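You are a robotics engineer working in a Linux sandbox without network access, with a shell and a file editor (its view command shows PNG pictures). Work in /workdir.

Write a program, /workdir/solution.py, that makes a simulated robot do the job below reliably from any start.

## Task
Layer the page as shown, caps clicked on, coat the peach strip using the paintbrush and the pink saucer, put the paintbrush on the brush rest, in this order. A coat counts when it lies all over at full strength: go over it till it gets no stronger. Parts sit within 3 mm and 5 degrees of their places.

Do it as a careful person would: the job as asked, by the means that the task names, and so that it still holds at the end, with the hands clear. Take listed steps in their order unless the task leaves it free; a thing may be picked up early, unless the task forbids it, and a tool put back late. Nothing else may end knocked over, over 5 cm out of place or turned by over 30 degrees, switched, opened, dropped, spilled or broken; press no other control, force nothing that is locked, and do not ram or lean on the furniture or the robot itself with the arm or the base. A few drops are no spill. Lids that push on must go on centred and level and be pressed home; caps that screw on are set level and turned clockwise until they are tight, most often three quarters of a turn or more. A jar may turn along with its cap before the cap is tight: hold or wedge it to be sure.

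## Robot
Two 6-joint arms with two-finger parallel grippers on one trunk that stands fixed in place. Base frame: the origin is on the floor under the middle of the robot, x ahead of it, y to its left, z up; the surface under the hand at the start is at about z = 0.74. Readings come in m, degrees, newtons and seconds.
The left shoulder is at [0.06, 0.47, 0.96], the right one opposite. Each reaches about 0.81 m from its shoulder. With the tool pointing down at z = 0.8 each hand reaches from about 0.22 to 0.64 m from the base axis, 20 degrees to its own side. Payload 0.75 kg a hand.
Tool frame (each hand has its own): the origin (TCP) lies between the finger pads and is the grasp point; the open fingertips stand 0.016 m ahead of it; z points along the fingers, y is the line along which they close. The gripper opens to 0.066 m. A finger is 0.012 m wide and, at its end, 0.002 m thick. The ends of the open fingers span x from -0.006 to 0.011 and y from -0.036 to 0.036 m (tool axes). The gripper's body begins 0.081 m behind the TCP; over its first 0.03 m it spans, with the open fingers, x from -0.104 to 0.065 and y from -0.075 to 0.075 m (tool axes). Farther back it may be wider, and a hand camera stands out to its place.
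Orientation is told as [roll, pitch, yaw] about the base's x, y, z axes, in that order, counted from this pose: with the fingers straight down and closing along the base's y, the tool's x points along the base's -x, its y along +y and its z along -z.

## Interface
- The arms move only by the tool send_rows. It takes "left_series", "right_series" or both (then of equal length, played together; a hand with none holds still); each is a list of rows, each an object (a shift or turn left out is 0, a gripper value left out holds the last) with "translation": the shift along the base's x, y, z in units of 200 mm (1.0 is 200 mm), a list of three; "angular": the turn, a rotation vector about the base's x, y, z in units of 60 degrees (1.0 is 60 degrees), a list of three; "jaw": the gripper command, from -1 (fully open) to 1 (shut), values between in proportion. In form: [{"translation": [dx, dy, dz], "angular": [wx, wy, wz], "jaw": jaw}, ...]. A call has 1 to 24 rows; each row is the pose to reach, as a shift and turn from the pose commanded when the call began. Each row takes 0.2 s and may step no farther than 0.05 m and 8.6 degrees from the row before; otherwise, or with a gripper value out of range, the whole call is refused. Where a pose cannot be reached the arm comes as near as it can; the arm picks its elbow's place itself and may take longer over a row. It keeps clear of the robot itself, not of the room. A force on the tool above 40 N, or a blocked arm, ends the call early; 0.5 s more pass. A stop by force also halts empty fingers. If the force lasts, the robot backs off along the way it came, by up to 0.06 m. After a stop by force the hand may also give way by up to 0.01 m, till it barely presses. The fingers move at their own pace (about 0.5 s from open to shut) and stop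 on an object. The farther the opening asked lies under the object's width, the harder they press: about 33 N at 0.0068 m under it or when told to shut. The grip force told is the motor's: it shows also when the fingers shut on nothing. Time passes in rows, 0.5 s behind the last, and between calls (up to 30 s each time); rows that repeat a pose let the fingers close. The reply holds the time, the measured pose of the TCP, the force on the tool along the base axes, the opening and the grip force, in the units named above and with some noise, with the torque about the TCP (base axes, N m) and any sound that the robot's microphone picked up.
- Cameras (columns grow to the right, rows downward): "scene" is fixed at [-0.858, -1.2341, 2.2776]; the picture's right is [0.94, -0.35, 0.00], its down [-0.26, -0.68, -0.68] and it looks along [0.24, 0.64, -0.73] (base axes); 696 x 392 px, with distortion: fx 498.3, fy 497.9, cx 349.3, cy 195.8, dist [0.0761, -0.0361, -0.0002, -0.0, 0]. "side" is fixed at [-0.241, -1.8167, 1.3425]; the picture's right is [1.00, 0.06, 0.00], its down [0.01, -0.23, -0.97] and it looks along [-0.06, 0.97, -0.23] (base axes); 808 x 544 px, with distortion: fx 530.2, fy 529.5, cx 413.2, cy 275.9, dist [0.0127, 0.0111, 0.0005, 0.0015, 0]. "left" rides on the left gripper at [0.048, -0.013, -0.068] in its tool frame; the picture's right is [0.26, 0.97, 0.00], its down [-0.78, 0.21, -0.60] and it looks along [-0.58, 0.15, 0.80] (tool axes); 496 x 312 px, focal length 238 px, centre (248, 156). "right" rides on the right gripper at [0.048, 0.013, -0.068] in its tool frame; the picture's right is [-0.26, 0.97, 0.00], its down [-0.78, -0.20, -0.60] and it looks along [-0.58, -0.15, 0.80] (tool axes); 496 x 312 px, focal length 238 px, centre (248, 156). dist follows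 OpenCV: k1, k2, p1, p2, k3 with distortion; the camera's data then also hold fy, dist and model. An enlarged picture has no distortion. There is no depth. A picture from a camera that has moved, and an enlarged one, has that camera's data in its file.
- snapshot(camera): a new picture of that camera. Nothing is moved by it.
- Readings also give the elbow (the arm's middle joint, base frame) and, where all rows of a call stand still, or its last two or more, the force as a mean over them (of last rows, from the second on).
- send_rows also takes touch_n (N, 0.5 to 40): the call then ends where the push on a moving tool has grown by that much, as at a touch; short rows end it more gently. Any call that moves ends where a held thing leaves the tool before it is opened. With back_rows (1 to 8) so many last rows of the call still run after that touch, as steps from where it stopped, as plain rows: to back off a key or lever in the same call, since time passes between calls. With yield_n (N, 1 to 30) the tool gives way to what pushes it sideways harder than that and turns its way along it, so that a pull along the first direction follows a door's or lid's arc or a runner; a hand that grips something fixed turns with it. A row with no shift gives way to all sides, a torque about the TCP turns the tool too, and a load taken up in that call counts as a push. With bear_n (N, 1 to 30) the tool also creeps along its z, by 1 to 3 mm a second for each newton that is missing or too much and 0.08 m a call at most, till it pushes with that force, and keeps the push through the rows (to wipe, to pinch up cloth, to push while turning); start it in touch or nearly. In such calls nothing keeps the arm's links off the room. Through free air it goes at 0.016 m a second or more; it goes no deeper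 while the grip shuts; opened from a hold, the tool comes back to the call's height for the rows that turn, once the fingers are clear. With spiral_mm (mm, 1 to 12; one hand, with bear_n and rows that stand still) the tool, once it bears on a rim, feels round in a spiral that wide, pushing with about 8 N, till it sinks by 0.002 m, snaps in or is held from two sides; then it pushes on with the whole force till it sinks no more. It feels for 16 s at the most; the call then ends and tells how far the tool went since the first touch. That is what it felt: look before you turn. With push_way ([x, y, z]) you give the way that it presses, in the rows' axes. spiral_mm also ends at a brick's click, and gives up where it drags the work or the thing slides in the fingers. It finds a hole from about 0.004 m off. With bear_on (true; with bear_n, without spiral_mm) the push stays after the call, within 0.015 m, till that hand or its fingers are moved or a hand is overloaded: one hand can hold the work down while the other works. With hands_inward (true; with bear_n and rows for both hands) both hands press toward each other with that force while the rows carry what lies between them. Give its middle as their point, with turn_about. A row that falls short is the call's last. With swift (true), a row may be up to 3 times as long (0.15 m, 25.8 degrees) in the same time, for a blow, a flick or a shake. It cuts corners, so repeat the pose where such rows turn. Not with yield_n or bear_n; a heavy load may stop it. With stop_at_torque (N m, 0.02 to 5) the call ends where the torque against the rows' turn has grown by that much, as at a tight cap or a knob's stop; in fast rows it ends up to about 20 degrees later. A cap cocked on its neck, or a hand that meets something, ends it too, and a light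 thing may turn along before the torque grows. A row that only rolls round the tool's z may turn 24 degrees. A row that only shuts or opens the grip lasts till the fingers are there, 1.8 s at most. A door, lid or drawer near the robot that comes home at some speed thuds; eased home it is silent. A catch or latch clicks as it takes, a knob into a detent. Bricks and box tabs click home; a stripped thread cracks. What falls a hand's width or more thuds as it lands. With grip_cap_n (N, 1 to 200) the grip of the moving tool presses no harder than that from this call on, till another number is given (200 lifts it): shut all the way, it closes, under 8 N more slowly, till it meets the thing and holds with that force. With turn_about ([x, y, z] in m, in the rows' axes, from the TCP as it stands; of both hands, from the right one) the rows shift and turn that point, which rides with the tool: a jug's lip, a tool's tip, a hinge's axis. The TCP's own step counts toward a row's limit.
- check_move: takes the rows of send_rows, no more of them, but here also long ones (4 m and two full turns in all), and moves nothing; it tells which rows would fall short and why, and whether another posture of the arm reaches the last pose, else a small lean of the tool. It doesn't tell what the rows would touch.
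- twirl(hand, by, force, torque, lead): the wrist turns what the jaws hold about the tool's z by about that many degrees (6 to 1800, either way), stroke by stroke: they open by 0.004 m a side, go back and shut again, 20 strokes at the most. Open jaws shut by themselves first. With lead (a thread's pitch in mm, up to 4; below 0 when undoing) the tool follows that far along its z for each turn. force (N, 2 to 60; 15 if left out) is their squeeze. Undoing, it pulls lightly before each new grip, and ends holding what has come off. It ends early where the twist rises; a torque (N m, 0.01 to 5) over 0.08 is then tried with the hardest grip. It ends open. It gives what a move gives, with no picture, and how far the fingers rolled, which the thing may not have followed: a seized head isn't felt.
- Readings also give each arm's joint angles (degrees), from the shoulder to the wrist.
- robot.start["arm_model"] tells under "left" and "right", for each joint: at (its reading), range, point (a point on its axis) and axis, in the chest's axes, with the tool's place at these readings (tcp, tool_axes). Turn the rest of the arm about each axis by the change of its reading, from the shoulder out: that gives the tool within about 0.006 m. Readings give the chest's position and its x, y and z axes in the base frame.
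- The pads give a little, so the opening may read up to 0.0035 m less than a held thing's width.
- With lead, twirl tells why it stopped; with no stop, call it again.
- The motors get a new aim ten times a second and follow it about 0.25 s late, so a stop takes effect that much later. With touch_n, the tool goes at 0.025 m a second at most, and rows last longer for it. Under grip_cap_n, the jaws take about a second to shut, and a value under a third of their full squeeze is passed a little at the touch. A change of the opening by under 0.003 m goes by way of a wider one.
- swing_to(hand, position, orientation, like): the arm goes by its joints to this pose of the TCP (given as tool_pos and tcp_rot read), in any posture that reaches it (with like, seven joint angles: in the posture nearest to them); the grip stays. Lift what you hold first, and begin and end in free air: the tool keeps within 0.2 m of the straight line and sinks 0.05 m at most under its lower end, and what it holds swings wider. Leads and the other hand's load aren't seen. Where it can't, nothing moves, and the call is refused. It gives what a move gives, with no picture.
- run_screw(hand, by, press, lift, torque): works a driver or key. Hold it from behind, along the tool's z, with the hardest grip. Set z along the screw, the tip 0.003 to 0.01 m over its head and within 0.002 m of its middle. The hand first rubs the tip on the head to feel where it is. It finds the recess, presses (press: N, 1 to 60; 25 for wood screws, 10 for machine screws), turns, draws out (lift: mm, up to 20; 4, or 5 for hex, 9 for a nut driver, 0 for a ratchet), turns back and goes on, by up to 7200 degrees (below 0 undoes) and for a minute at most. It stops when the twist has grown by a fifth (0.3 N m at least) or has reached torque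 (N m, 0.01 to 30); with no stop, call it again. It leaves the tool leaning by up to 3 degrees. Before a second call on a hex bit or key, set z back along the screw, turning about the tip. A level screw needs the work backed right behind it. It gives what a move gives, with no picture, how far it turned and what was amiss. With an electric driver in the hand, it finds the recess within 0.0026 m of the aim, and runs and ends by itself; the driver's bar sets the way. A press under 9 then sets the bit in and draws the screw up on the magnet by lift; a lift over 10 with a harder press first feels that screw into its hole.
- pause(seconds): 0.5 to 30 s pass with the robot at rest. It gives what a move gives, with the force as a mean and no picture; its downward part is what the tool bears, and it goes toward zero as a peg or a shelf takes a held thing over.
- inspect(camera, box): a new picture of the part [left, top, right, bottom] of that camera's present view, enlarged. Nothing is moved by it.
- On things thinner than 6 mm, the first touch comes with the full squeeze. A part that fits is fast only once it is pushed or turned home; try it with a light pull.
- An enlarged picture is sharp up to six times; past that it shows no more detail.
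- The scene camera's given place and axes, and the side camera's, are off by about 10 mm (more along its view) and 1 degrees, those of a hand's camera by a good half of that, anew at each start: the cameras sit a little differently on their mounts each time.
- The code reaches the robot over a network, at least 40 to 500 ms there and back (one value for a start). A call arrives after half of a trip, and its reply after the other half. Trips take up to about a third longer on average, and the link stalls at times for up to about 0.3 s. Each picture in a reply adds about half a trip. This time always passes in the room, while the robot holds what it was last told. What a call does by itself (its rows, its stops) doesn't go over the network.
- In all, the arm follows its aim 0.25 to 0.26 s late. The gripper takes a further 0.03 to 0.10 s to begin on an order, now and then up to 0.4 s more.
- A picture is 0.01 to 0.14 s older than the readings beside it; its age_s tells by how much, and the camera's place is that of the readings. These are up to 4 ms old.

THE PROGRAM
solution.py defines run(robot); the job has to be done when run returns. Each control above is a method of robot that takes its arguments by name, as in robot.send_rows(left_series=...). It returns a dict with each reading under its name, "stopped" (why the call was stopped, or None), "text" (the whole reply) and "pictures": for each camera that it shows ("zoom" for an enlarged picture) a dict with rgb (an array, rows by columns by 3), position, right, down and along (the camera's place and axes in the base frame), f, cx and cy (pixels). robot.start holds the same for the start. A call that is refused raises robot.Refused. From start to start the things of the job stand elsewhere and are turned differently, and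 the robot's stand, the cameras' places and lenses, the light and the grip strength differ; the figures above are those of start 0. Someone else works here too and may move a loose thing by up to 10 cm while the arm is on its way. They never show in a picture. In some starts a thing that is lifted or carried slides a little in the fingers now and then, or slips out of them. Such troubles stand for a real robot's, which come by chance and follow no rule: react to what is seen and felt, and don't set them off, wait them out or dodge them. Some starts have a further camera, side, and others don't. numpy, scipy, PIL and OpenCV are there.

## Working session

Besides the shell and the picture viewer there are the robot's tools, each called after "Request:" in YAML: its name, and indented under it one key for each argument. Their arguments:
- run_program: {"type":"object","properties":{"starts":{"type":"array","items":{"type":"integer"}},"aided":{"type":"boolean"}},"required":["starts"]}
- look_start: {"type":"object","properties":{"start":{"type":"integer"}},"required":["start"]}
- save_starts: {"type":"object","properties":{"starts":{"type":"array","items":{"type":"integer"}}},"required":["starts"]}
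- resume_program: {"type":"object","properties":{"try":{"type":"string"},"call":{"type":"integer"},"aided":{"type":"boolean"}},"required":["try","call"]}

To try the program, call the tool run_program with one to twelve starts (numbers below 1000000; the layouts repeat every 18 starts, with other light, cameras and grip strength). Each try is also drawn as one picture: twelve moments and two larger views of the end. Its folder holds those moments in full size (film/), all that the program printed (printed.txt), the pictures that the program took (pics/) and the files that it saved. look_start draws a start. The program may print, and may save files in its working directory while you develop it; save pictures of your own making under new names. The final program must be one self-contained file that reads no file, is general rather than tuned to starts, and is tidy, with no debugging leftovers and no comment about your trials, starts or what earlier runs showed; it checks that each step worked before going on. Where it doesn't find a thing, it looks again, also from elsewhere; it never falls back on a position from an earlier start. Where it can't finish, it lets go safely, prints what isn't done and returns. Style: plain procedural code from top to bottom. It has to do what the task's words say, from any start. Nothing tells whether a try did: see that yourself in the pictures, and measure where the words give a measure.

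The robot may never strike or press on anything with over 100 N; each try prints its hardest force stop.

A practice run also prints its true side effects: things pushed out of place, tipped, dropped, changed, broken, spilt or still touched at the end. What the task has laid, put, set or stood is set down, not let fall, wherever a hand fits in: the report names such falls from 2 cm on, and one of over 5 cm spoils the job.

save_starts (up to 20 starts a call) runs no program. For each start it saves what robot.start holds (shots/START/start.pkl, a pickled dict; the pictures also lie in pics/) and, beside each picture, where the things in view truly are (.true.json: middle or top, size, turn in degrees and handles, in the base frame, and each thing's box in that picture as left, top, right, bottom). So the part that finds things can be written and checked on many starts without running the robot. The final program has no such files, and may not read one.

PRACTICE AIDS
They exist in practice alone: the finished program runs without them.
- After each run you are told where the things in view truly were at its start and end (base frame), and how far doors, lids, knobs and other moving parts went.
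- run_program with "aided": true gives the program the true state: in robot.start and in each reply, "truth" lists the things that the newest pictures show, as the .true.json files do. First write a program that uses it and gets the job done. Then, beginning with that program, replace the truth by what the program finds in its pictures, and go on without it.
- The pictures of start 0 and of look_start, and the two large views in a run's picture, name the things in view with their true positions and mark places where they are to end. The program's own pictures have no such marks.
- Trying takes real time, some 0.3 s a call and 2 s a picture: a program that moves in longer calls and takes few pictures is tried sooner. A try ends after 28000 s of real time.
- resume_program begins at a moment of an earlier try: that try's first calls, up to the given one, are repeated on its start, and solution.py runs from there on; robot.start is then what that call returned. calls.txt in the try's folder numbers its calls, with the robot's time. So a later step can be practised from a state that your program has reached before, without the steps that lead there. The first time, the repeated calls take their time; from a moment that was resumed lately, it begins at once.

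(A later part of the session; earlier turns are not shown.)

```bash
cd /workdir; ls; ls src dev runs | head -150; wc -l src/*
```

```text
dev
pics
runs
shots
solution.py
src
start0
view
dev:
an0.py
an1.py
an10.py
an2.py
an3.py
an4.py
an5.py
an6.py
an7.py
an8.py
an9.py
base0.py
cal0.pkl
cal0x.pkl
e1.py
e2.py
e3.py
e4.py
e5.py
ed.py
hooks.py
lay.py
lib.py
mk.sh
mont.py
plot.py
ptools.py
src_v1
src_v2
t1.py
t10.py
t11.py
t12.py
t13.py
t14.py
t15.py
t16.py
t17.py
t18.py
t19.py
t19b.py
t2.py
t20.py
t21.py
t22.py
t23.py
t24.py
t25.py
t3.py
t4.py
t5.py
t6.py
t7.py
t8.py
t9.py
tour.py
truth18.pkl
truthb.py
x1.py
x10.py
x11.py
x12.py
x13.py
x14.py
x15.py
x16.py
x17.py
x18.py
x19.py
x2.py
x20.py
x3.py
x4.py
x5.py
x6.py
x7.py
x8.py
x9.py

runs:
002_start0
004_start0
005_start0
006_start0
007_start0
008_start0
008_start5
009_start5
010_start0
011_start0
012_start0
013_start0
014_start0
015_start0
016_start0
017_start0
018_start0
019_start0
020_start0
021_start0
022_start0
023_start0
024_start0
025_start0
026_start0
027_start0
028_start0
029_start0
030_start0
031_start0
032_start0
033_start0
034_start0
035_start0
036_start18
036_start19
036_start20
036_start21
036_start22
036_start23
036_start24
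036_start25
036_start26
037_start27
037_start28
037_start29
037_start30
037_start31
037_start32
037_start33
037_start34
037_start35
038_start26
038_start28
038_start3
038_start31
038_start7
038_start8
039_start0
040_start0
041_start0

src:
10_geometry.py
15_things.py
20_arm.py
30_vision.py
40_calibration.py
50_find.py
  113 src/10_geometry.py
  130 src/15_things.py
  246 src/20_arm.py
  192 src/30_vision.py
  130 src/40_calibration.py
  176 src/50_find.py
  111 src/60_handling.py
   69 src/70_strips.py
  146 src/80_caps.py
   78 src/85_brush.py
   23 src/90_job.py
 1414 total
```

```bash
cd /workdir; cat src/00* src/10* src/15* 2>/dev/null
```

```text
"""Layer the journal page, cap its posts, coat the peach strip and lay the brush on its rest.

Places are kept in the board's frame: its origin lies on the table under the middle of the page,
x runs along the strips, away from the robot, and z up. Each arm finds this frame, and the errors
of its own joints and camera, by fitting known outlines to the pictures of its hand camera.
"""
import re
from itertools import product

import cv2
import numpy as np
from scipy.ndimage import map_coordinates, maximum_filter1d, uniform_filter1d
from scipy.spatial.transform import Rotation

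MM = 0.001
DEG = np.pi / 180
UP = np.array([0.0, 0.0, 1.0])


class Record:
    """Named values."""

    def __init__(self, **values):
        vars(self).update(values)


class Trouble(Exception):
    """A step can't be done."""


class Setback(Exception):
    """A step has gone wrong and is to be begun again."""


world = Record()


# ---------------------------------------------------------------- geometry

def rx(a):
    return np.array([[1, 0, 0], [0, np.cos(a), -np.sin(a)], [0, np.sin(a), np.cos(a)]])


def ry(a):
    return np.array([[np.cos(a), 0, np.sin(a)], [0, 1, 0], [-np.sin(a), 0, np.cos(a)]])


def rz(a):
    return np.array([[np.cos(a), -np.sin(a), 0], [np.sin(a), np.cos(a), 0], [0, 0, 1]])


def turn(vector):
    return cv2.Rodrigues(np.array(vector, float))[0]


def turn_vector(rotation):
    return Rotation.from_matrix(rotation).as_rotvec()


def pose(place=(0, 0, 0), rotation=np.eye(3)):
    result = np.eye(4)
    result[:3, :3], result[:3, 3] = rotation, place
    return result


def inverse(frame):
    return pose(-frame[:3, 3] @ frame[:3, :3], frame[:3, :3].T)


def carry(frame, points):
    return np.asarray(points) @ frame[:3, :3].T + frame[:3, 3]


def shifted(frame, by):
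    return pose(frame[:3, 3] + by, frame[:3, :3])


def nudge(six):
    return pose(six[:3], turn(six[3:]))


def difference(a, b):
    """The shift and turn from pose a to pose b, in a's axes."""
    step = inverse(a) @ b
    return np.r_[step[:3, 3], turn_vector(step[:3, :3])]


def between(a, b, step, step_turn):
    """Poses on the straight way from a (left out) to b."""
    shift, vector = b[:3, 3] - a[:3, 3], turn_vector(b[:3, :3] @ a[:3, :3].T)
    count = int(max(norm(shift) / step, norm(vector) / step_turn)) + 1
    return [pose(a[:3, 3] + shift * t, turn(vector * t) @ a[:3, :3]) for t in np.arange(1, count + 1) / count]


def norm(vectors):
    return np.linalg.norm(vectors, axis=-1)


def spread(shift_mm, turn_deg):
    """Uncertainty of a pose, as six numbers."""
    return np.r_[np.ones(3) * shift_mm * MM, np.ones(3) * turn_deg * DEG]


def bearing(vector):
    return np.arctan2(vector[1], vector[0])


def tilt(frame):
    return np.arccos(np.clip(frame[2, 2], -1, 1))


def wrap(angle, period=2 * np.pi):
    return (angle + period / 2) % period - period / 2


# ---------------------------------------------------------------- the things

def block(size, spacing=0.02):
    """Points on the top and bottom of a box that stands on its origin."""
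    xs, ys = (np.linspace(-side / 2, side / 2, 2 + int(side / spacing)) for side in size[:2])
    return np.array([(x, y, z) for x in xs for y in ys for z in (0, size[2])])


def turned(profile, sides=24):
    """Points of a round thing, from pairs of radius and height in mm."""
    angles = np.arange(sides) * 2 * np.pi / sides
    return np.array([(r * np.cos(a), r * np.sin(a), z) for r, z in profile for a in angles]) * MM


def rod(sections):
    """Points of a thing along x, from its sections: place, half width and half height in mm."""
    angles = np.arange(12) * np.pi / 6
    return np.array([(x, wide * np.cos(a), high * np.sin(a)) for x, wide, high in sections for a in angles]) * MM


def body(kind, frame, points, **more):
    return Record(kind=kind, pose=frame, points=points, lost=False, **more)


BOARD_TOP, PAGE_TOP, LAYER = 0.009, 0.021, 0.004
POST_X, POST_Y, POST_FREE = 0.086, 0.040, 0.008
STRIP_LENGTH = 0.2
STRIP_WIDTH = {"blue": 0.056, "black": 0.036, "peach": 0.058}
WIDTH = {"cap": 0.014, "brush": 0.012, **STRIP_WIDTH}
NAMES = {"brush": "paintbrush", "saucer": "saucer", "cap": "cap", **{kind: kind + " strip" for kind in STRIP_WIDTH}}
SUPPLY = (("blue", -0.15), ("blue", 0.225), ("black", 0.305), ("black", 0.375), ("peach", 0.138))
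LAYERS = (("blue", (-POST_Y, POST_Y)), ("black", (-POST_Y, POST_Y)), ("peach", (0.0,)))
POSTS = ((1, 1, 2), (1, -1, 2), (-1, 1, 2), (-1, -1, 2), (1, 0, 3), (-1, 0, 3))
CAP = turned(((6.9, -6), (6.9, 4.8), (1, 7.4)))
HANDLE = rod([(x, r, r) for x, r in ((-96, 3.5), (-80, 4.4), (-60, 5.3), (-40, 5.9), (-20, 6.3), (0, 6.5), (20, 6.4), (48, 5.6))])
FERRULE = rod(((60, 6.2, 5), (80, 8.8, 3.8), (97, 10.7, 2.5)))
BRISTLES = rod(((98, 11, 2.5), (118, 12, 1.5)))
BRUSH = np.vstack([HANDLE, FERRULE, BRISTLES])
BRUSH_TIP = np.array([0.118, 0, 0])
ON_REST = pose([-0.024, -0.235, 0.030])
SAUCER = turned(((34, -6), (40, 6.5)))
POOL = turned(((32, 4),))
PARTS = {"brush": (("handle", HANDLE), ("ferrule", FERRULE)), "saucer": (("paint", POOL),)}
LEAFLET_FOOT, LEAFLET_SLOPE, LEAFLET_SIDE, LEAFLET_TOP = 0.18, 2.0, 0.36, 0.28

FINGER_TIP = np.array([[-1.2, 0, 16], [-1.2, 2, 16], [8.4, 0, 16], [8.4, 1.6, 16]]) * MM
FINGER_WAIST = np.array([[-11.4, 2.8, -12], [-11.4, 12, -12], [13.9, 2.8, -12], [13.9, 14.1, -12]]) * MM
FINGER_ROOT = np.array([[-21, 4, -36], [-21, 24, -36], [19.5, 4, -36], [19.5, 25, -36],
                        [-28, 4, -56], [-28, 27, -56], [26, 4, -56], [26, 27, -56]]) * MM
PAD_MIDDLE = 3.6 * MM
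HAND_BODY = np.vstack([block((0.169, 0.15, 0.03)) + [-0.0195, 0, -0.111], block((0.13, 0.11, 0.06)) + [0, 0, -0.2],
                       block((0.02, 0.05, 0.02)) + [0.048, 0, -0.081]])

CELL, CORNER, CELLS = 0.002, np.array([-0.5, -0.9]), np.array([550, 900])
ROOMS = np.array([0, 2, 4, 6, 10, 14]) * MM


def lay_out_board():
    world.board = body("board", pose(), block((0.3, 0.84, BOARD_TOP), 0.08))
    world.page = body("page", pose([0, -0.0015, PAGE_TOP]), block((0.21, 0.143, 0), 0.05))
    world.strips = [body(kind, pose([0, y, PAGE_TOP]), block((STRIP_LENGTH, STRIP_WIDTH[kind], LAYER)))
                    for kind, y in SUPPLY]
    world.posts = [body("post", pose([x * POST_X, y * POST_Y, PAGE_TOP + layers * LAYER]),
                        turned(((2.5, 0), (2.5, 6), (1.2, 8)), 12), cap=None) for x, y, layers in POSTS]
    boxes = [((0, 0), (0.232, 0.168, PAGE_TOP))]
    boxes += [((x, y), (0.01, STRIP_WIDTH[kind] - 0.02, PAGE_TOP)) for kind, y in SUPPLY for x in (-0.052, 0.052)]
    boxes += [((x, ON_REST[1, 3] + y), (0.011, wide, high)) for x in (-0.07, 0.02)
              for y, wide, high in ((0, 0.04, 0.025), (-0.016, 0.008, 0.033), (0.016, 0.008, 0.033))]
    world.fixtures = [body("block", pose([x, y, 0]), block(size, 1)) for (x, y), size in boxes]
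    world.caps, world.brush, world.saucer = [], body("brush", ON_REST, BRUSH), body("saucer", ON_REST, SAUCER)
    world.brush.lost = world.saucer.lost = True


def things():
    known = [world.board, *world.fixtures, *world.posts, *world.strips, *world.caps, world.brush, world.saucer]
    return [thing for thing in known if not thing.lost]


def solids(*without):
    return [thing for thing in things() if thing.kind in ("board", "block", *STRIP_WIDTH) and thing not in without]


def finger_points(width, side, *parts):
    return (np.vstack(parts) + [0, width / 2, 0]) * [1, side, 1]


def hand_points(width):
    """Points all over the hand; those far from the fingertips stand out by a margin."""
    sections = np.vstack([np.linspace(FINGER_TIP, FINGER_WAIST, 9), np.linspace(FINGER_WAIST, FINGER_ROOT[:4], 4)[1:],
                          FINGER_ROOT[None, 4:]])
    finger = np.concatenate([sections, (sections[:, :2] + sections[:, 2:]) / 2], axis=1).reshape(-1, 3)
    return np.vstack([finger_points(width, -1, finger), finger_points(width, 1, finger), HAND_BODY + [0, 0, 4 * MM]])


def cells(points):
    return np.clip(np.round((np.asarray(points)[..., :2] - CORNER) / CELL), 0, CELLS - 1).astype(np.int32)


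def relief(*without):
    """Maps of how high things stand over the table, with the things widened by each of ROOMS."""
    parts = []
    for thing in things():
        if thing not in without:
            points, along = carry(thing.pose, thing.points), thing.points[:, 0]
            cuts = np.unique(along) if thing.kind in ("brush", *STRIP_WIDTH) else (-1, 1)
            parts += [points[(along >= a) & (along <= b)] for a, b in zip(cuts, cuts[1:])]
    heights = np.zeros(CELLS, np.float32)
    for part in sorted(parts, key=lambda part: part[:, 2].max()):
        cv2.fillConvexPoly(heights, cv2.convexHull(cells(part)[:, ::-1].copy()), float(part[:, 2].max()))
    xs, ys = (CORNER[i] + CELL * np.arange(CELLS[i]) for i in (0, 1))
    leaflet = np.outer(np.clip((xs - LEAFLET_FOOT) * LEAFLET_SLOPE, 0, LEAFLET_TOP), abs(ys) < LEAFLET_SIDE)
    heights = np.maximum(heights, leaflet, dtype=np.float32)
    discs = [cv2.getStructuringElement(cv2.MORPH_ELLIPSE, (2 * round(r / CELL) + 1,) * 2) for r in ROOMS]
    return np.array([cv2.dilate(heights, disc) for disc in discs])


def height_at(heights, points):
    at = cells(points)
    return heights[..., at[..., 0], at[..., 1]]


def height_over(heights, points):
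    return points[..., 2] - height_at(heights, points)


def room(heights, points):
    """How far these points could shift sideways without meeting anything; negative where they already do."""
    return ROOMS[(height_over(heights, points) > 0).all(-1)].max(initial=-1)
```

```bash
cd /workdir; cat src/20*
```

```text
# ---------------------------------------------------------------- the arms

TABLE_HEIGHT = 0.74
DOWN = np.diag([-1.0, 1.0, -1.0])
FLANGE = np.array([[0.0, 0, 1], [0, 1, 0], [-1, 0, 0]])
UPPER_ARM, FOREARM, HAND = np.hypot(0.3, 0.06), 0.3, 0.1998
LONGEST = 0.597
ELBOW_BEND = np.arctan2(0.06, 0.3)
JOINT_LOW = np.array([-170, -98, 15, -160, 14, -168]) * DEG
JOINT_HIGH = np.array([170, 69, 170, 160, 120, 168]) * DEG
FRICTION = np.array([0.14, 0.8, 0.3, 0.15, 0.2, 0.2]) * DEG
AT_REST = np.array([0, 0.4, 0, 0, 0, 0])
STIFFNESS = np.array([55, 240, 260, 45, 100, 10])
WIDEST = 0.066
HEADROOM, LOOSE_HEIGHT, HOVER = 0.012, 0.036, 0.035


def hand_pose(place, yaw=0.0, pitch=0.0):
    """Fingers down, closing across the heading yaw, and leaning toward that heading by pitch."""
    return pose(place, rz(yaw) @ ry(-pitch) @ DOWN)


def forward(side, q):
    """The tool's pose as seen from the shoulder."""
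    base = rz(side * q[0])
    forearm = base @ ry(q[1] + q[2] - np.pi / 2)
    tool = forearm @ rx(side * q[3]) @ ry(q[4]) @ rx(side * q[5]) @ FLANGE
    return pose(base @ ry(q[1]) @ [0.06, 0, 0.3] + forearm[:, 0] * FOREARM + tool[:, 2] * HAND, tool)


def backward(side, tool):
    """Joint angles for a pose as seen from the shoulder; out of reach, the elbow comes out straight."""
    wrist = tool[:3, 3] - HAND * tool[:3, 2]
    bend = np.arccos(np.clip((wrist @ wrist - UPPER_ARM ** 2 - FOREARM ** 2) / (2 * UPPER_ARM * FOREARM), -1, 1))
    swing = np.arctan2(wrist[1], wrist[0])
    lean = np.arctan2(np.hypot(*wrist[:2]), wrist[2]) - ELBOW_BEND
    lean -= np.arctan2(FOREARM * np.sin(bend), UPPER_ARM + FOREARM * np.cos(bend))
    rest = (rz(swing) @ ry(lean + bend + ELBOW_BEND - np.pi / 2)).T @ tool[:3, :3] @ FLANGE.T
    return np.array([side * swing, lean, bend + ELBOW_BEND, side * np.arctan2(rest[1, 0], -rest[2, 0]),
                     np.arccos(np.clip(rest[0, 0], -1, 1)), side * np.arctan2(rest[0, 1], rest[0, 2])])


def levers(side, q):
    """How the tool shifts and turns with each joint; one row to a joint."""
    tool = forward(side, q)
    moved = [forward(side, q + step) for step in np.eye(6) * 1e-4]
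    return np.array([np.r_[m[:3, 3] - tool[:3, 3], turn_vector(m[:3, :3] @ tool[:3, :3].T)] for m in moved]) / 1e-4


def make_arm(name, side):
    along = np.array([-0.5762, -0.153 * side, 0.8029])
    right = np.array([-0.2561 * side, 0.9667, -0.0015])
    axes = Rotation.from_matrix(np.array([right, np.cross(along, right), along]).T).as_matrix()
    told_mount = pose([0.0475, 0.0128 * side, -0.0679 - 0.0003 * side], axes)
    base = np.array([0.06, -0.47 * side, 0.96])
    return Record(name=name, side=side, base=base, told_mount=told_mount, mount=told_mount,
                  offsets=np.zeros(6), shoulder=base - TABLE_HEIGHT * UP, sightings=[], command=None,
                  seen_mount=None, jaw=WIDEST, focal=238.0, held=None, grip=None)


def told_pose(arm):
    angles = world.reply[arm.name + "_tcp_rot"]
    return pose(world.reply[arm.name + "_tool_pos"], Rotation.from_euler("xyz", angles, degrees=True).as_matrix() @ DOWN)


def told_joints(arm):
    return backward(arm.side, shifted(told_pose(arm), -arm.base))


def tool_at(arm, q):
    """Where the tool truly is at these joint readings."""
    return shifted(forward(arm.side, q + arm.offsets), arm.shoulder)


def joints_for(arm, tool):
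    return backward(arm.side, shifted(tool, -arm.shoulder)) - arm.offsets


def where(arm):
    return tool_at(arm, told_joints(arm))


def opening(arm):
    return world.reply[arm.name + "_gripper_width"]


def heard():
    """The sounds of the last call, in their order."""
    return re.findall(r"\w+", " ".join(re.findall(r"^heard: (.*)", world.reply["text"], re.MULTILINE)))


def slack(arm, tool):
    """How far the joints are from their limits at this pose; negative where it can't be reached."""
    q = joints_for(arm, tool)
    wrist = norm(tool[:3, 3] - HAND * tool[:3, 2] - arm.shoulder)
    return min((q - JOINT_LOW).min(), (JOINT_HIGH - q).min(), (LONGEST - wrist) * 10)


def command_for(arm, q, way=0):
    """The command that brings the joints to q against their sag and their friction, moving that way."""
    upper, fore = np.sin(q[1] + ELBOW_BEND), np.sin(q[1] + q[2])
    sag = np.array([0, -0.6 * upper - 0.85 * fore, -0.5 * fore, 0, -0.15, 0]) * DEG
    return shifted(forward(arm.side, q + sag + way * FRICTION), arm.base)


def swing(arm, q):
    """Go to these joint readings by an absolute move, after which the command is known exactly."""
    command = command_for(arm, q)
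    angles = Rotation.from_matrix(command[:3, :3] @ DOWN).as_euler("xyz", degrees=True)
    world.reply = world.robot.swing_to(hand=arm.name, position=command[:3, 3].tolist(), orientation=angles.tolist(),
                                       like=np.insert(q / DEG, 2, 0).tolist())
    arm.command = command


def send(arm, commands, **options):
    """Play these commands as rows."""
    rows = []
    for command in commands:
        rows += between(rows[-1] if rows else arm.command, command, 0.048, 8.3 * DEG)
    for first in range(0, len(rows), 24):
        part = rows[first:first + 24]
        series = [{"translation": ((row[:3, 3] - arm.command[:3, 3]) / 0.2).tolist(),
                   "angular": (turn_vector(row[:3, :3] @ arm.command[:3, :3].T) / (60 * DEG)).tolist(),
                   "jaw": 1 - 2 * arm.jaw / WIDEST} for row in part]
        world.reply = world.robot.send_rows(**{arm.name + "_series": series}, **options)
        arm.command = part[-1]
        stopped = world.reply["stopped"]
        if stopped:
            swing(arm, told_joints(arm))
        if arm.held and opening(arm) < WIDTH[arm.held.kind] - 0.007:
            arm.held.pose, arm.held.lost, arm.held = where(arm) @ inverse(arm.grip), True, None
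            raise Setback("slipped")
        if stopped:
            raise Setback(stopped)


def follow(arm, path, **options):
    """Run through these joint readings, one to a row, and come to rest at the last."""
    commands, last, way = [], told_joints(arm), np.zeros(6)
    for q in path:
        way = np.where(abs(q - last) > 0.02 * DEG, np.sign(q - last), way)
        commands.append(command_for(arm, q, way))
        last = q
    send(arm, commands + [commands[-1], command_for(arm, last, AT_REST)], **options)


def move(arm, *goals, step=0.03, **options):
    """Move the tool through these poses along straight lines."""
    path, last = [], where(arm)
    for goal in goals:
        path += [joints_for(arm, tool) for tool in between(last, goal, step, 6 * DEG)]
        last = goal
    follow(arm, path, **options)


def travel(arm, goal, step=0.035):
    """Go to goal just above all that stands in the way, turning the joints evenly."""
    heights = relief(arm.held)[-1].clip(LOOSE_HEIGHT) * bool(arm.sightings)
    points = hand_points(max(arm.jaw, opening(arm)))
    if arm.held:
        points = np.vstack([points, carry(inverse(arm.grip), arm.held.points)])

    def lift(tool):
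        return max(0, HEADROOM - height_over(heights, carry(tool, points)).min())

    start = where(arm)
    first, last = (joints_for(arm, within_reach(arm, shifted(end, lift(end) * UP))) for end in (start, goal))
    count = int(abs(last - first) @ [0.8, 0.8, 0.6, 0.4, 0.4, 0.2] / 0.008) + 2
    tools = [tool_at(arm, q) for q in np.linspace(first, last, count)]
    lifts = uniform_filter1d(maximum_filter1d([lift(tool) for tool in tools], 13), 7)
    tools = [within_reach(arm, shifted(tool, by * UP)) for tool, by in zip(tools, lifts)]
    path = between(start, tools[0], step, 6 * DEG) + tools[:1] * int(tools[0][2, 3] > start[2, 3] + 5 * MM)
    for tool in tools[1:-1]:
        gap = difference(path[-1], tool)
        if norm(gap[:3]) > 0.8 * step or norm(gap[3:]) > 6 * DEG:
            path.append(tool)
    path += tools[-1:] * int(tools[-1][2, 3] > goal[2, 3] + 5 * MM) + tools[-1:] + between(tools[-1], goal, step, 6 * DEG)
    follow(arm, [joints_for(arm, tool) for tool in path])


def within_reach(arm, tool):
    """The pose, drawn toward the shoulder if the arm is too short for it."""
    wrist = tool[:3, 3] - HAND * tool[:3, 2] - arm.shoulder
    most = np.sqrt(max(LONGEST ** 2 - wrist[2] ** 2, 0.01))
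    return shifted(tool, wrist * [1, 1, 0] * min(0, most / norm(wrist[:2]) - 1))


def park(arm):
    rest = hand_pose(arm.shoulder + [0.24, 0.02 * arm.side, 0.02])
    if norm(where(arm)[:3, 3] - rest[:3, 3]) > 0.03:
        travel(arm, rest)


def make_way(arm):
    park(world.left if arm is world.right else world.right)


def off_by(arm, goal, points):
    """How far these points of the tool are from their places, sideways and (at half weight) in height."""
    gaps = carry(goal, points) - carry(where(arm), points)
    return max(norm(gaps[:, :2]).max(), abs(gaps[:, 2]).max() / 2)


def settle(arm, goal, within=0.7 * MM, points=((0, 0, 0),), tries=7):
    """Edge toward goal till these points of the tool are that near. Returns how near they are.

    The joint that lifts the upper arm sticks, so the others do the fine work.
    """
    def misses(q):
        tool = tool_at(arm, q)
        return np.r_[((carry(goal, points) - carry(tool, points)) * [1, 1, 0.5]).ravel(), difference(tool, goal)[3:] * 0.03]

    first = None
    for _ in range(tries):
        if off_by(arm, goal, points) < within:
            break
        q = told_joints(arm)
        if abs(joints_for(arm, goal) - q)[1] > 0.6 * DEG:
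            move(arm, goal)
            first = None
            continue
        if first is None:
            first, change, way = backward(arm.side, shifted(arm.command, -arm.base)), np.zeros(6), np.zeros(6)
        slopes = np.array([misses(q) - misses(q + step) for step in np.diag([1, 0, 1, 1, 1, 1]) * 1e-4]).T / 1e-4
        step = np.linalg.solve(slopes.T @ slopes + np.eye(6) * 0.03 ** 2, slopes.T @ misses(q))
        moving = abs(step) * norm(slopes.T) > 0.15 * MM
        change += moving * (step + 0.6 * FRICTION * (np.sign(step) - way))
        way = np.where(moving, np.sign(step), way)
        change[1] = -np.clip(change[2] + change[4], -0.6 * DEG, 0.6 * DEG)
        send(arm, [shifted(forward(arm.side, first + change), arm.base)])
    return off_by(arm, goal, points)


def press(arm, goal, force):
    """Go down to goal and push straight down there with about that force."""
    q = joints_for(arm, goal)
    down = -levers(arm.side, q)[:, 2]
    send(arm, [command_for(arm, q + down * force / STIFFNESS, np.sign(down) * (abs(down) > 0.05))] * 4)


def set_jaw(arm, width, force=None):
    arm.jaw = float(np.clip(width, 0, WIDEST))
    send(arm, [arm.command], **({"grip_cap_n": force} if force else {}))
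    return opening(arm)
```

```bash
cd /workdir; cat src/30* src/40*
```

```text
# ---------------------------------------------------------------- pictures

CUES = {"page": (0, 0, 0.7), "board": (-0.8, -0.8, 1.0), "blue": (-0.8, 0, 0.8), "peach": (0.9, 0, -0.35),
        "black": (0, -0.3, -0.7), "finger": (-0.4, -0.4, -0.2),
        "handle": (0.1, 0, 0.6), "ferrule": (0.1, 0, 0.6), "paint": (0.4, -1.0, 0.6)}


def view_of(arm, picture):
    axes = Rotation.from_matrix(np.array([picture["right"], picture["down"], picture["along"]]).T).as_matrix()
    told = pose(picture["position"], axes) @ inverse(arm.told_mount)
    rgb = cv2.GaussianBlur(picture["rgb"].astype(np.float32), (0, 0), 0.7)
    view = Record(arm=arm, rgb=rgb, f=picture["f"], centre=np.array([picture["cx"], picture["cy"]]) - 0.5,
                  q=backward(arm.side, shifted(told, -arm.base)), width=opening(arm), cues={})
    return place_view(view)


def place_view(view):
    """Work out where the camera was, and what its own fingers hide."""
    view.tool = tool_at(view.arm, view.q)
    view.eye = view.tool @ view.arm.mount
    if view.arm.held:
        view.arm.held.pose = view.tool @ inverse(view.arm.grip)
    hidden = np.zeros(view.rgb.shape[:2], np.uint8)
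    for side in (-1, 1):
        for parts in ((FINGER_TIP, FINGER_WAIST), (FINGER_WAIST, FINGER_ROOT)):
            fill(hidden, view, carry(view.tool, finger_points(view.width, side, *parts)))
    view.fingers = cv2.dilate(hidden, np.ones((7, 7))) > 0
    return view


def look(arm, at=None, span=0.1):
    """A picture of the hand's camera; with at, one enlarged to show that span around that place."""
    if at is None:
        reply = world.robot.snapshot(camera=arm.name)
    else:
        seen = carry(inverse(where(arm) @ arm.mount), at)
        half = np.clip(arm.focal * span / seen[2], 84, 496) / 2 * np.array([1, 312 / 496])
        middle = np.clip(arm.focal * seen[:2] / seen[2] + [248, 156], half, [496, 312] - half)
        reply = world.robot.inspect(camera=arm.name, box=[int(v) for v in np.r_[middle - half, middle + half]])
    return view_of(arm, next(iter(reply["pictures"].values())))


def project(view, points):
    seen = carry(inverse(view.eye), points)
    return view.f * seen[..., :2] / np.maximum(seen[..., 2:], MM) + view.centre


def depth(view, points):
    return (np.asarray(points) - view.eye[:3, 3]) @ view.eye[:3, 2]


def in_picture(view, pixels, margin=1):
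    return ((pixels >= margin) & (pixels <= np.array(view.rgb.shape[1::-1]) - 1 - margin)).all(-1)


def sample(image, pixels, order=1):
    return map_coordinates(image, [pixels[..., 1], pixels[..., 0]], order=order, mode="nearest")


def fill(mask, view, points):
    points = points[depth(view, points) > 0.008]
    if len(points) > 2:
        cv2.fillConvexPoly(mask, cv2.convexHull(project(view, points).round().astype(np.int32)), 1)
    return mask


def from_above(view, xs, ys, height):
    """The picture spread on a level grid (rows along x), and where it shows that level."""
    grid = np.dstack([*np.meshgrid(xs, ys, indexing="ij"), np.full((len(xs), len(ys)), height)])
    pixels = project(view, grid).astype(np.float32)
    shown = in_picture(view, pixels) & (depth(view, grid) > 0.02) & ~sample(view.fingers, pixels, 0)
    return cv2.remap(view.rgb, pixels[..., 0], pixels[..., 1], cv2.INTER_LINEAR), shown


def brassiness(rgb):
    return (rgb[..., 1] - rgb[..., 2]) / (rgb[..., 1] + 12)


def cue(view, kind):
    """A picture in which things of that kind are brighter than what is around them."""
    if kind not in view.cues:
        view.cues[kind] = view.rgb @ np.float32(CUES[kind]) if kind in CUES else 100 * brassiness(view.rgb).clip(0.1, 0.52)
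    return view.cues[kind]


def outline(view, points, spacing):
    """Points along the silhouette of a convex thing, with their pixels and outward normals."""
    points = points[depth(view, points) > 0.015]
    if len(points) < 4:
        return np.zeros((0, 3)), np.zeros((0, 2)), np.zeros((0, 2))
    ring = cv2.convexHull(project(view, points).astype(np.float32), returnPoints=False)[:, 0]
    corners = points[np.r_[ring, ring[0]]]
    pixels, depths = project(view, corners), depth(view, corners)
    sides = np.diff(pixels, axis=0)
    run = np.r_[0, np.cumsum(norm(sides))]
    at = np.arange(spacing / 2, run[-1], spacing)
    i = np.searchsorted(run, at) - 1
    t = ((at - run[i]) / norm(sides)[i])[:, None]
    deep = t * depths[i, None] / (t * depths[i, None] + (1 - t) * depths[i + 1, None])
    found = pixels[i] + t * sides[i]
    keep = in_picture(view, found, 3)
    normals = sides[i, ::-1] * [1, -1] / norm(sides)[i, None]
    return (corners[i] + deep * (corners[i + 1] - corners[i]))[keep], found[keep], normals[keep]


def behind(view, points, things):
    """Which of these points lie behind the box around one of the things."""
    hidden = np.zeros(len(points), bool)
    for thing in things:
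        into = inverse(thing.pose)
        eye = carry(into, view.eye[:3, 3])
        rays = carry(into, points) - eye + 1e-9
        bounds = np.array([thing.points.min(0) - [MM, MM, 0], thing.points.max(0) + [MM, MM, 0]])
        cuts = (bounds[:, None] - eye) / rays
        enter, leave = cuts.min(0).max(1), cuts.max(0).min(1)
        hidden |= (enter < leave) & (enter < 1 - 0.7 * MM / norm(rays)) & (leave > 0)
    return hidden


def trace(view, thing, frame, reach, covers):
    """Seek the thing's edges within reach (pixels) of its silhouette at that pose.

    Returns the silhouette's points, the pixels found for them, their normals and all points that were sought.
    """
    points, pixels, normals = outline(view, carry(frame, thing.points), 4)
    if thing.kind == "finger":
        free = carry(inverse(frame), points)[:, 2] > FINGER_WAIST[0, 2] + 2 * MM
    else:
        back = carry(thing.pose @ inverse(frame), points)
        free = ~sample(view.fingers, pixels, 0) & ~behind(view, back, [c for c in covers if c is not thing])
    if thing.kind in STRIP_WIDTH:
        rise = thing.points[:, 2].max() - carry(inverse(frame), points)[:, 2:]
        free &= ((pixels - project(view, points + rise * frame[:3, 2])) * normals).sum(1) < 1
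    points, pixels, normals = points[free], pixels[free], normals[free]
    steps = np.arange(-reach - 1, reach + 1.1, 0.5)
    across = sample(cue(view, thing.kind), pixels[:, None] + steps[:, None] * normals[:, None])
    across = np.maximum.accumulate(across[:, ::-1], axis=1)[:, ::-1]
    if thing.kind not in CUES and reach < 6:
        across = np.minimum(across, across[:, -1:] + 22)
    drop = across[:, :-2] - across[:, 2:]
    best = drop.argmax(1) if len(drop) else np.zeros(0, int)
    i = np.flatnonzero((best > 0) & (best < drop.shape[1] - 1) & (drop.max(1, initial=0) > (4 if thing.kind in CUES else 1.5)))
    before, peak, after = (drop[i, best[i] + k] for k in (-1, 0, 1))
    out = steps[best[i] + 1] + 0.25 * (before - after) / (before - 2 * peak + after - 1e-6)
    return points[i], pixels[i] + out[:, None] * normals[i], normals[i], points


def align(pairs, frame, doubt, reach, covers=()):
    """Move things as one, about frame and within doubt, till their outlines fit; pairs holds (view, thing).

    Returns the move, its information matrix, and the edge points sought and those that fit, with their count and share.
    """
    moved = np.eye(4)
    for reach in [reach] + [r for r in (30, 20, 13, 9, 6, 4, 3, 2) if r <= reach]:
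        traces = [(view, *trace(view, thing, moved @ thing.pose, reach, covers)) for view, thing in pairs]
        traces = [(view, carry(inverse(moved), points), *rest) for view, points, *rest in traces]
        for _ in range(4):
            misses, slopes, now = [], [], moved @ frame
            for view, points, pixels, normals, _ in traces:
                points = carry(moved, points)
                shown = project(view, points)
                inward = -((shown - view.centre) * normals).sum(1, keepdims=True)
                pull = np.hstack([view.f * normals, inward]) / depth(view, points)[:, None]
                pull = pull @ view.eye[:3, :3].T @ now[:3, :3]
                misses.append(((pixels - shown) * normals).sum(1))
                slopes.append(np.hstack([pull, np.cross(carry(inverse(now), points), pull)]))
            misses, slopes = np.concatenate(misses), np.vstack(slopes)
            weights = 1 / (1 + (misses / (0.3 + reach / 6)) ** 2)
            information = slopes.T @ (slopes * weights[:, None])
            step = np.linalg.solve(information + np.diag(doubt ** -2),
                                   slopes.T @ (weights * misses) - difference(frame, now) / doubt ** 2)
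            moved = now @ nudge(step) @ inverse(frame)
    fitting = carry(moved, np.vstack([found[1] for found in traces]))[abs(misses) < 1]
    sought = np.vstack([found[-1] for found in traces])
    return Record(moved=moved, information=information, fitting=fitting, sought=sought,
                  count=len(fitting), share=len(fitting) / max(1, len(sought)))


def locate(views, thing, frame, doubt, reach, about=None):
    """Fit one thing to the views, from that pose on. The result also holds its pose and whether it is seen there."""
    parts = [body(kind, frame, points) for kind, points in PARTS.get(thing.kind, [(thing.kind, thing.points)])]
    pairs = [(view, part) for view in views for part in parts]
    fit = align(pairs, frame if about is None else about, doubt, reach, solids(thing))
    fit.pose, fit.seen = fit.moved @ frame, fit.count > 15 and fit.share > 0.45
    if thing.kind in STRIP_WIDTH:
        fitting, sought = (sum(abs(carry(inverse(fit.pose), points)[:, 0]) > STRIP_LENGTH / 2 - 0.3 * MM)
                           for points in (fit.fitting, fit.sought))
        fit.ends = (fitting, sought)
        fit.seen = fit.seen and fitting > 0.35 * sought
    return fit

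# ---------------------------------------------------------------- calibration

TOUR = {"left": ((-0.14, 0.25, 0.20, 0, -10), (-0.13, 0.10, 0.13, 35, 5), (-0.07, 0.14, 0.13, -50, 15),
                 (0.0, 0.04, 0.22, -25, 0), (-0.08, 0.02, 0.12, -45, 30), (-0.14, 0.02, 0.2, -15, -15)),
        "right": ((-0.13, -0.05, 0.22, 10, -12), (-0.13, -0.06, 0.11, -20, 5), (-0.07, -0.07, 0.12, 50, 25),
                  (0.08, -0.12, 0.2, 25, -10), (0.02, -0.26, 0.2, 80, -20), (0.08, -0.38, 0.22, 0, -20),
                  (-0.13, -0.42, 0.22, 0, -20), (-0.17, -0.47, 0.18, 60, -25), (-0.13, -0.24, 0.22, 0, -20))}


def find_board(view):
    """Match the pattern of page and strips to the view. Returns the move from where it was expected."""
    cell = 0.005
    xs, ys = np.arange(-0.4, 0.9, cell), np.arange(-0.9, 0.9, cell)
    top, shown = from_above(view, xs, ys, PAGE_TOP)
    red, green, blue = cv2.split(cv2.blur(top, (3, 3)))
    level = np.median(green[shown]) if shown.any() else 128
    classes = np.dstack([blue - red > 8, (blue > level) & (abs(red - blue) < 0.16 * red),
                         (green < level) & (red > blue) & (red < 1.75 * blue)])
    classes = ((classes - 0.4) * shown[..., None]).astype(np.float32)
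    best = (-np.inf, None)
    for yaw in np.arange(-18, 19, 3) * DEG:
        pattern = np.zeros((110, 190, 3), np.float32)
        layers = [(world.board, (0, 0, 0.4)), (world.page, (0, 1, 0))]
        for thing, weight in layers + [(s, (2 * (s.kind == "blue"), 0, 0)) for s in world.strips]:
            cells = carry(pose(rotation=rz(yaw)) @ thing.pose, thing.points)[:, 1::-1] / cell + [95, 55]
            cv2.fillConvexPoly(pattern, cv2.convexHull(cells.round().astype(np.int32)), weight)
        _, score, _, (column, row) = cv2.minMaxLoc(cv2.matchTemplate(classes, pattern, cv2.TM_CCORR))
        if score > best[0]:
            best = (score, pose([xs[row + 55], ys[column + 95], 0], rz(yaw)))
    return best[1]


def landmarks():
    loose = (world.left.held, world.right.held)
    return [world.board, world.page] + [s for s in world.strips if s.kind != "black" and not s.lost and s not in loose]


def sight(view, reach=6, doubt=spread(3, 1), least=60):
    """Find the camera's true pose from the landmarks, and calibrate the arm anew with it."""
    fit = align([(view, thing) for thing in landmarks()], view.eye, doubt, reach, [world.board, world.page, *world.strips])
    if fit.count < least or fit.share < 0.35:
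        return False
    unsure = np.linalg.inv(fit.information / 4 + np.diag(doubt ** -2))
    view.arm.sightings.append((view.q, inverse(fit.moved) @ view.eye, unsure))
    calibrate(view.arm)
    place_view(view)
    return True


def calibrate(arm):
    """Fit the joints' offsets, the shoulder's place and the camera's mount to all sightings, the newest above all."""
    weights = [np.linalg.inv(np.linalg.cholesky(unsure + np.diag(spread(0.5, 0.12) ** 2)))
               for _, _, unsure in arm.sightings[:-1]]
    weights.append(np.linalg.inv(np.linalg.cholesky(arm.sightings[-1][2] + np.diag(spread(0.15, 0.06) ** 2))))
    height = arm.base[2] - TABLE_HEIGHT

    seen_mount, mount_weight = arm.seen_mount

    def misses(x):
        mount = seen_mount @ nudge(x[9:])
        found = [weight @ difference(eye, shifted(forward(arm.side, q + x[:6]), x[6:9]) @ mount)
                 for (q, eye, _), weight in zip(arm.sightings, weights)]
        return np.r_[np.concatenate(found), x[:6] / (3 * DEG), (x[8] - height) / 0.005, mount_weight @ x[9:]]

    x, trust = np.r_[arm.offsets, arm.shoulder, difference(seen_mount, arm.mount)], np.ones(6 * len(weights) + 13)
    for _ in range(6):
        now = misses(x)
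        slopes = np.array([misses(x + step) - now for step in np.eye(len(x)) * 1e-5]).T / 1e-5
        step = np.linalg.lstsq(slopes * trust[:, None], -now * trust, rcond=None)[0]
        x = x + step
        trust[:-13] = np.repeat((1 + (misses(x)[:-13].reshape(-1, 6) ** 2).sum(1) / 20) ** -0.5, 6)
        if abs(step).max() < 1e-4 and trust.min() > 0.7:
            break
    arm.offsets, arm.shoulder, arm.mount = x[:6], x[6:9], seen_mount @ nudge(x[9:])


def fit_mount(arm, views):
    """Find where the camera sits on the hand from the outlines of the fingers at several openings."""
    best = None
    for shift in np.vstack([np.zeros(3), np.eye(3), -np.eye(3)]) * 8 * MM:
        arm.mount = shifted(arm.told_mount, shift)
        pairs = [(place_view(view), body("finger", view.tool, finger_points(view.width, side, FINGER_TIP, FINGER_WAIST)))
                 for view in views for side in (-1, 1)]
        fit = align(pairs, views[0].eye, spread(8, 0.7), 30)
        if best is None or fit.count > best[0].count:
            best = (fit, inverse(views[0].tool) @ inverse(fit.moved) @ views[0].eye)
        if fit.share > 0.85:
            break
    fit, arm.mount = best
    arm.seen_mount = (arm.mount, np.linalg.cholesky(fit.information + np.diag(spread(8, 0.7) ** -2)).T)
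    return fit.share > 0.7


def find_self(arm, view):
    """A sighting for an arm that isn't calibrated yet."""
    if arm.sightings and sight(view, 13, spread(20, 3), 80):
        return True
    view.eye = inverse(find_board(view)) @ view.eye
    return sight(view, 13, spread(30, 6), 100)


def tour(arm):
    """Views of this arm's half of the table, from several sides."""
    make_way(arm)
    arm.jaw, views = WIDEST, []
    for x, y, z, yaw, pitch in TOUR[arm.name]:
        travel(arm, within_reach(arm, hand_pose([x, y, z], yaw * DEG, pitch * DEG)))
        views.append(look(arm))
        find_self(arm, views[-1])
    return [place_view(view) for view in views]


def calibrate_arm(arm):
    """Find the board and the arm's own errors. Returns the views taken on the way."""
    make_way(arm)
    for ahead, across in ((0.27, 0.42), (0.33, 0.42), (0.27, 0.28), (0.33, 0.55), (0.22, 0.5)):
        travel(arm, hand_pose(arm.shoulder + [ahead, across * arm.side, 0.0]))
        views = []
        for width in (0.012, 0.038, WIDEST):
            set_jaw(arm, width)
            views.append(look(arm))
        if fit_mount(arm, views) and find_self(arm, place_view(views[-1])):
            break
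    else:
        raise Trouble("the %s camera doesn't find the board" % arm.name)
    views = views[-1:] + tour(arm)
    if len(arm.sightings) < 4:
        raise Trouble("the %s camera loses sight of the board" % arm.name)
    return [place_view(view) for view in views]
```

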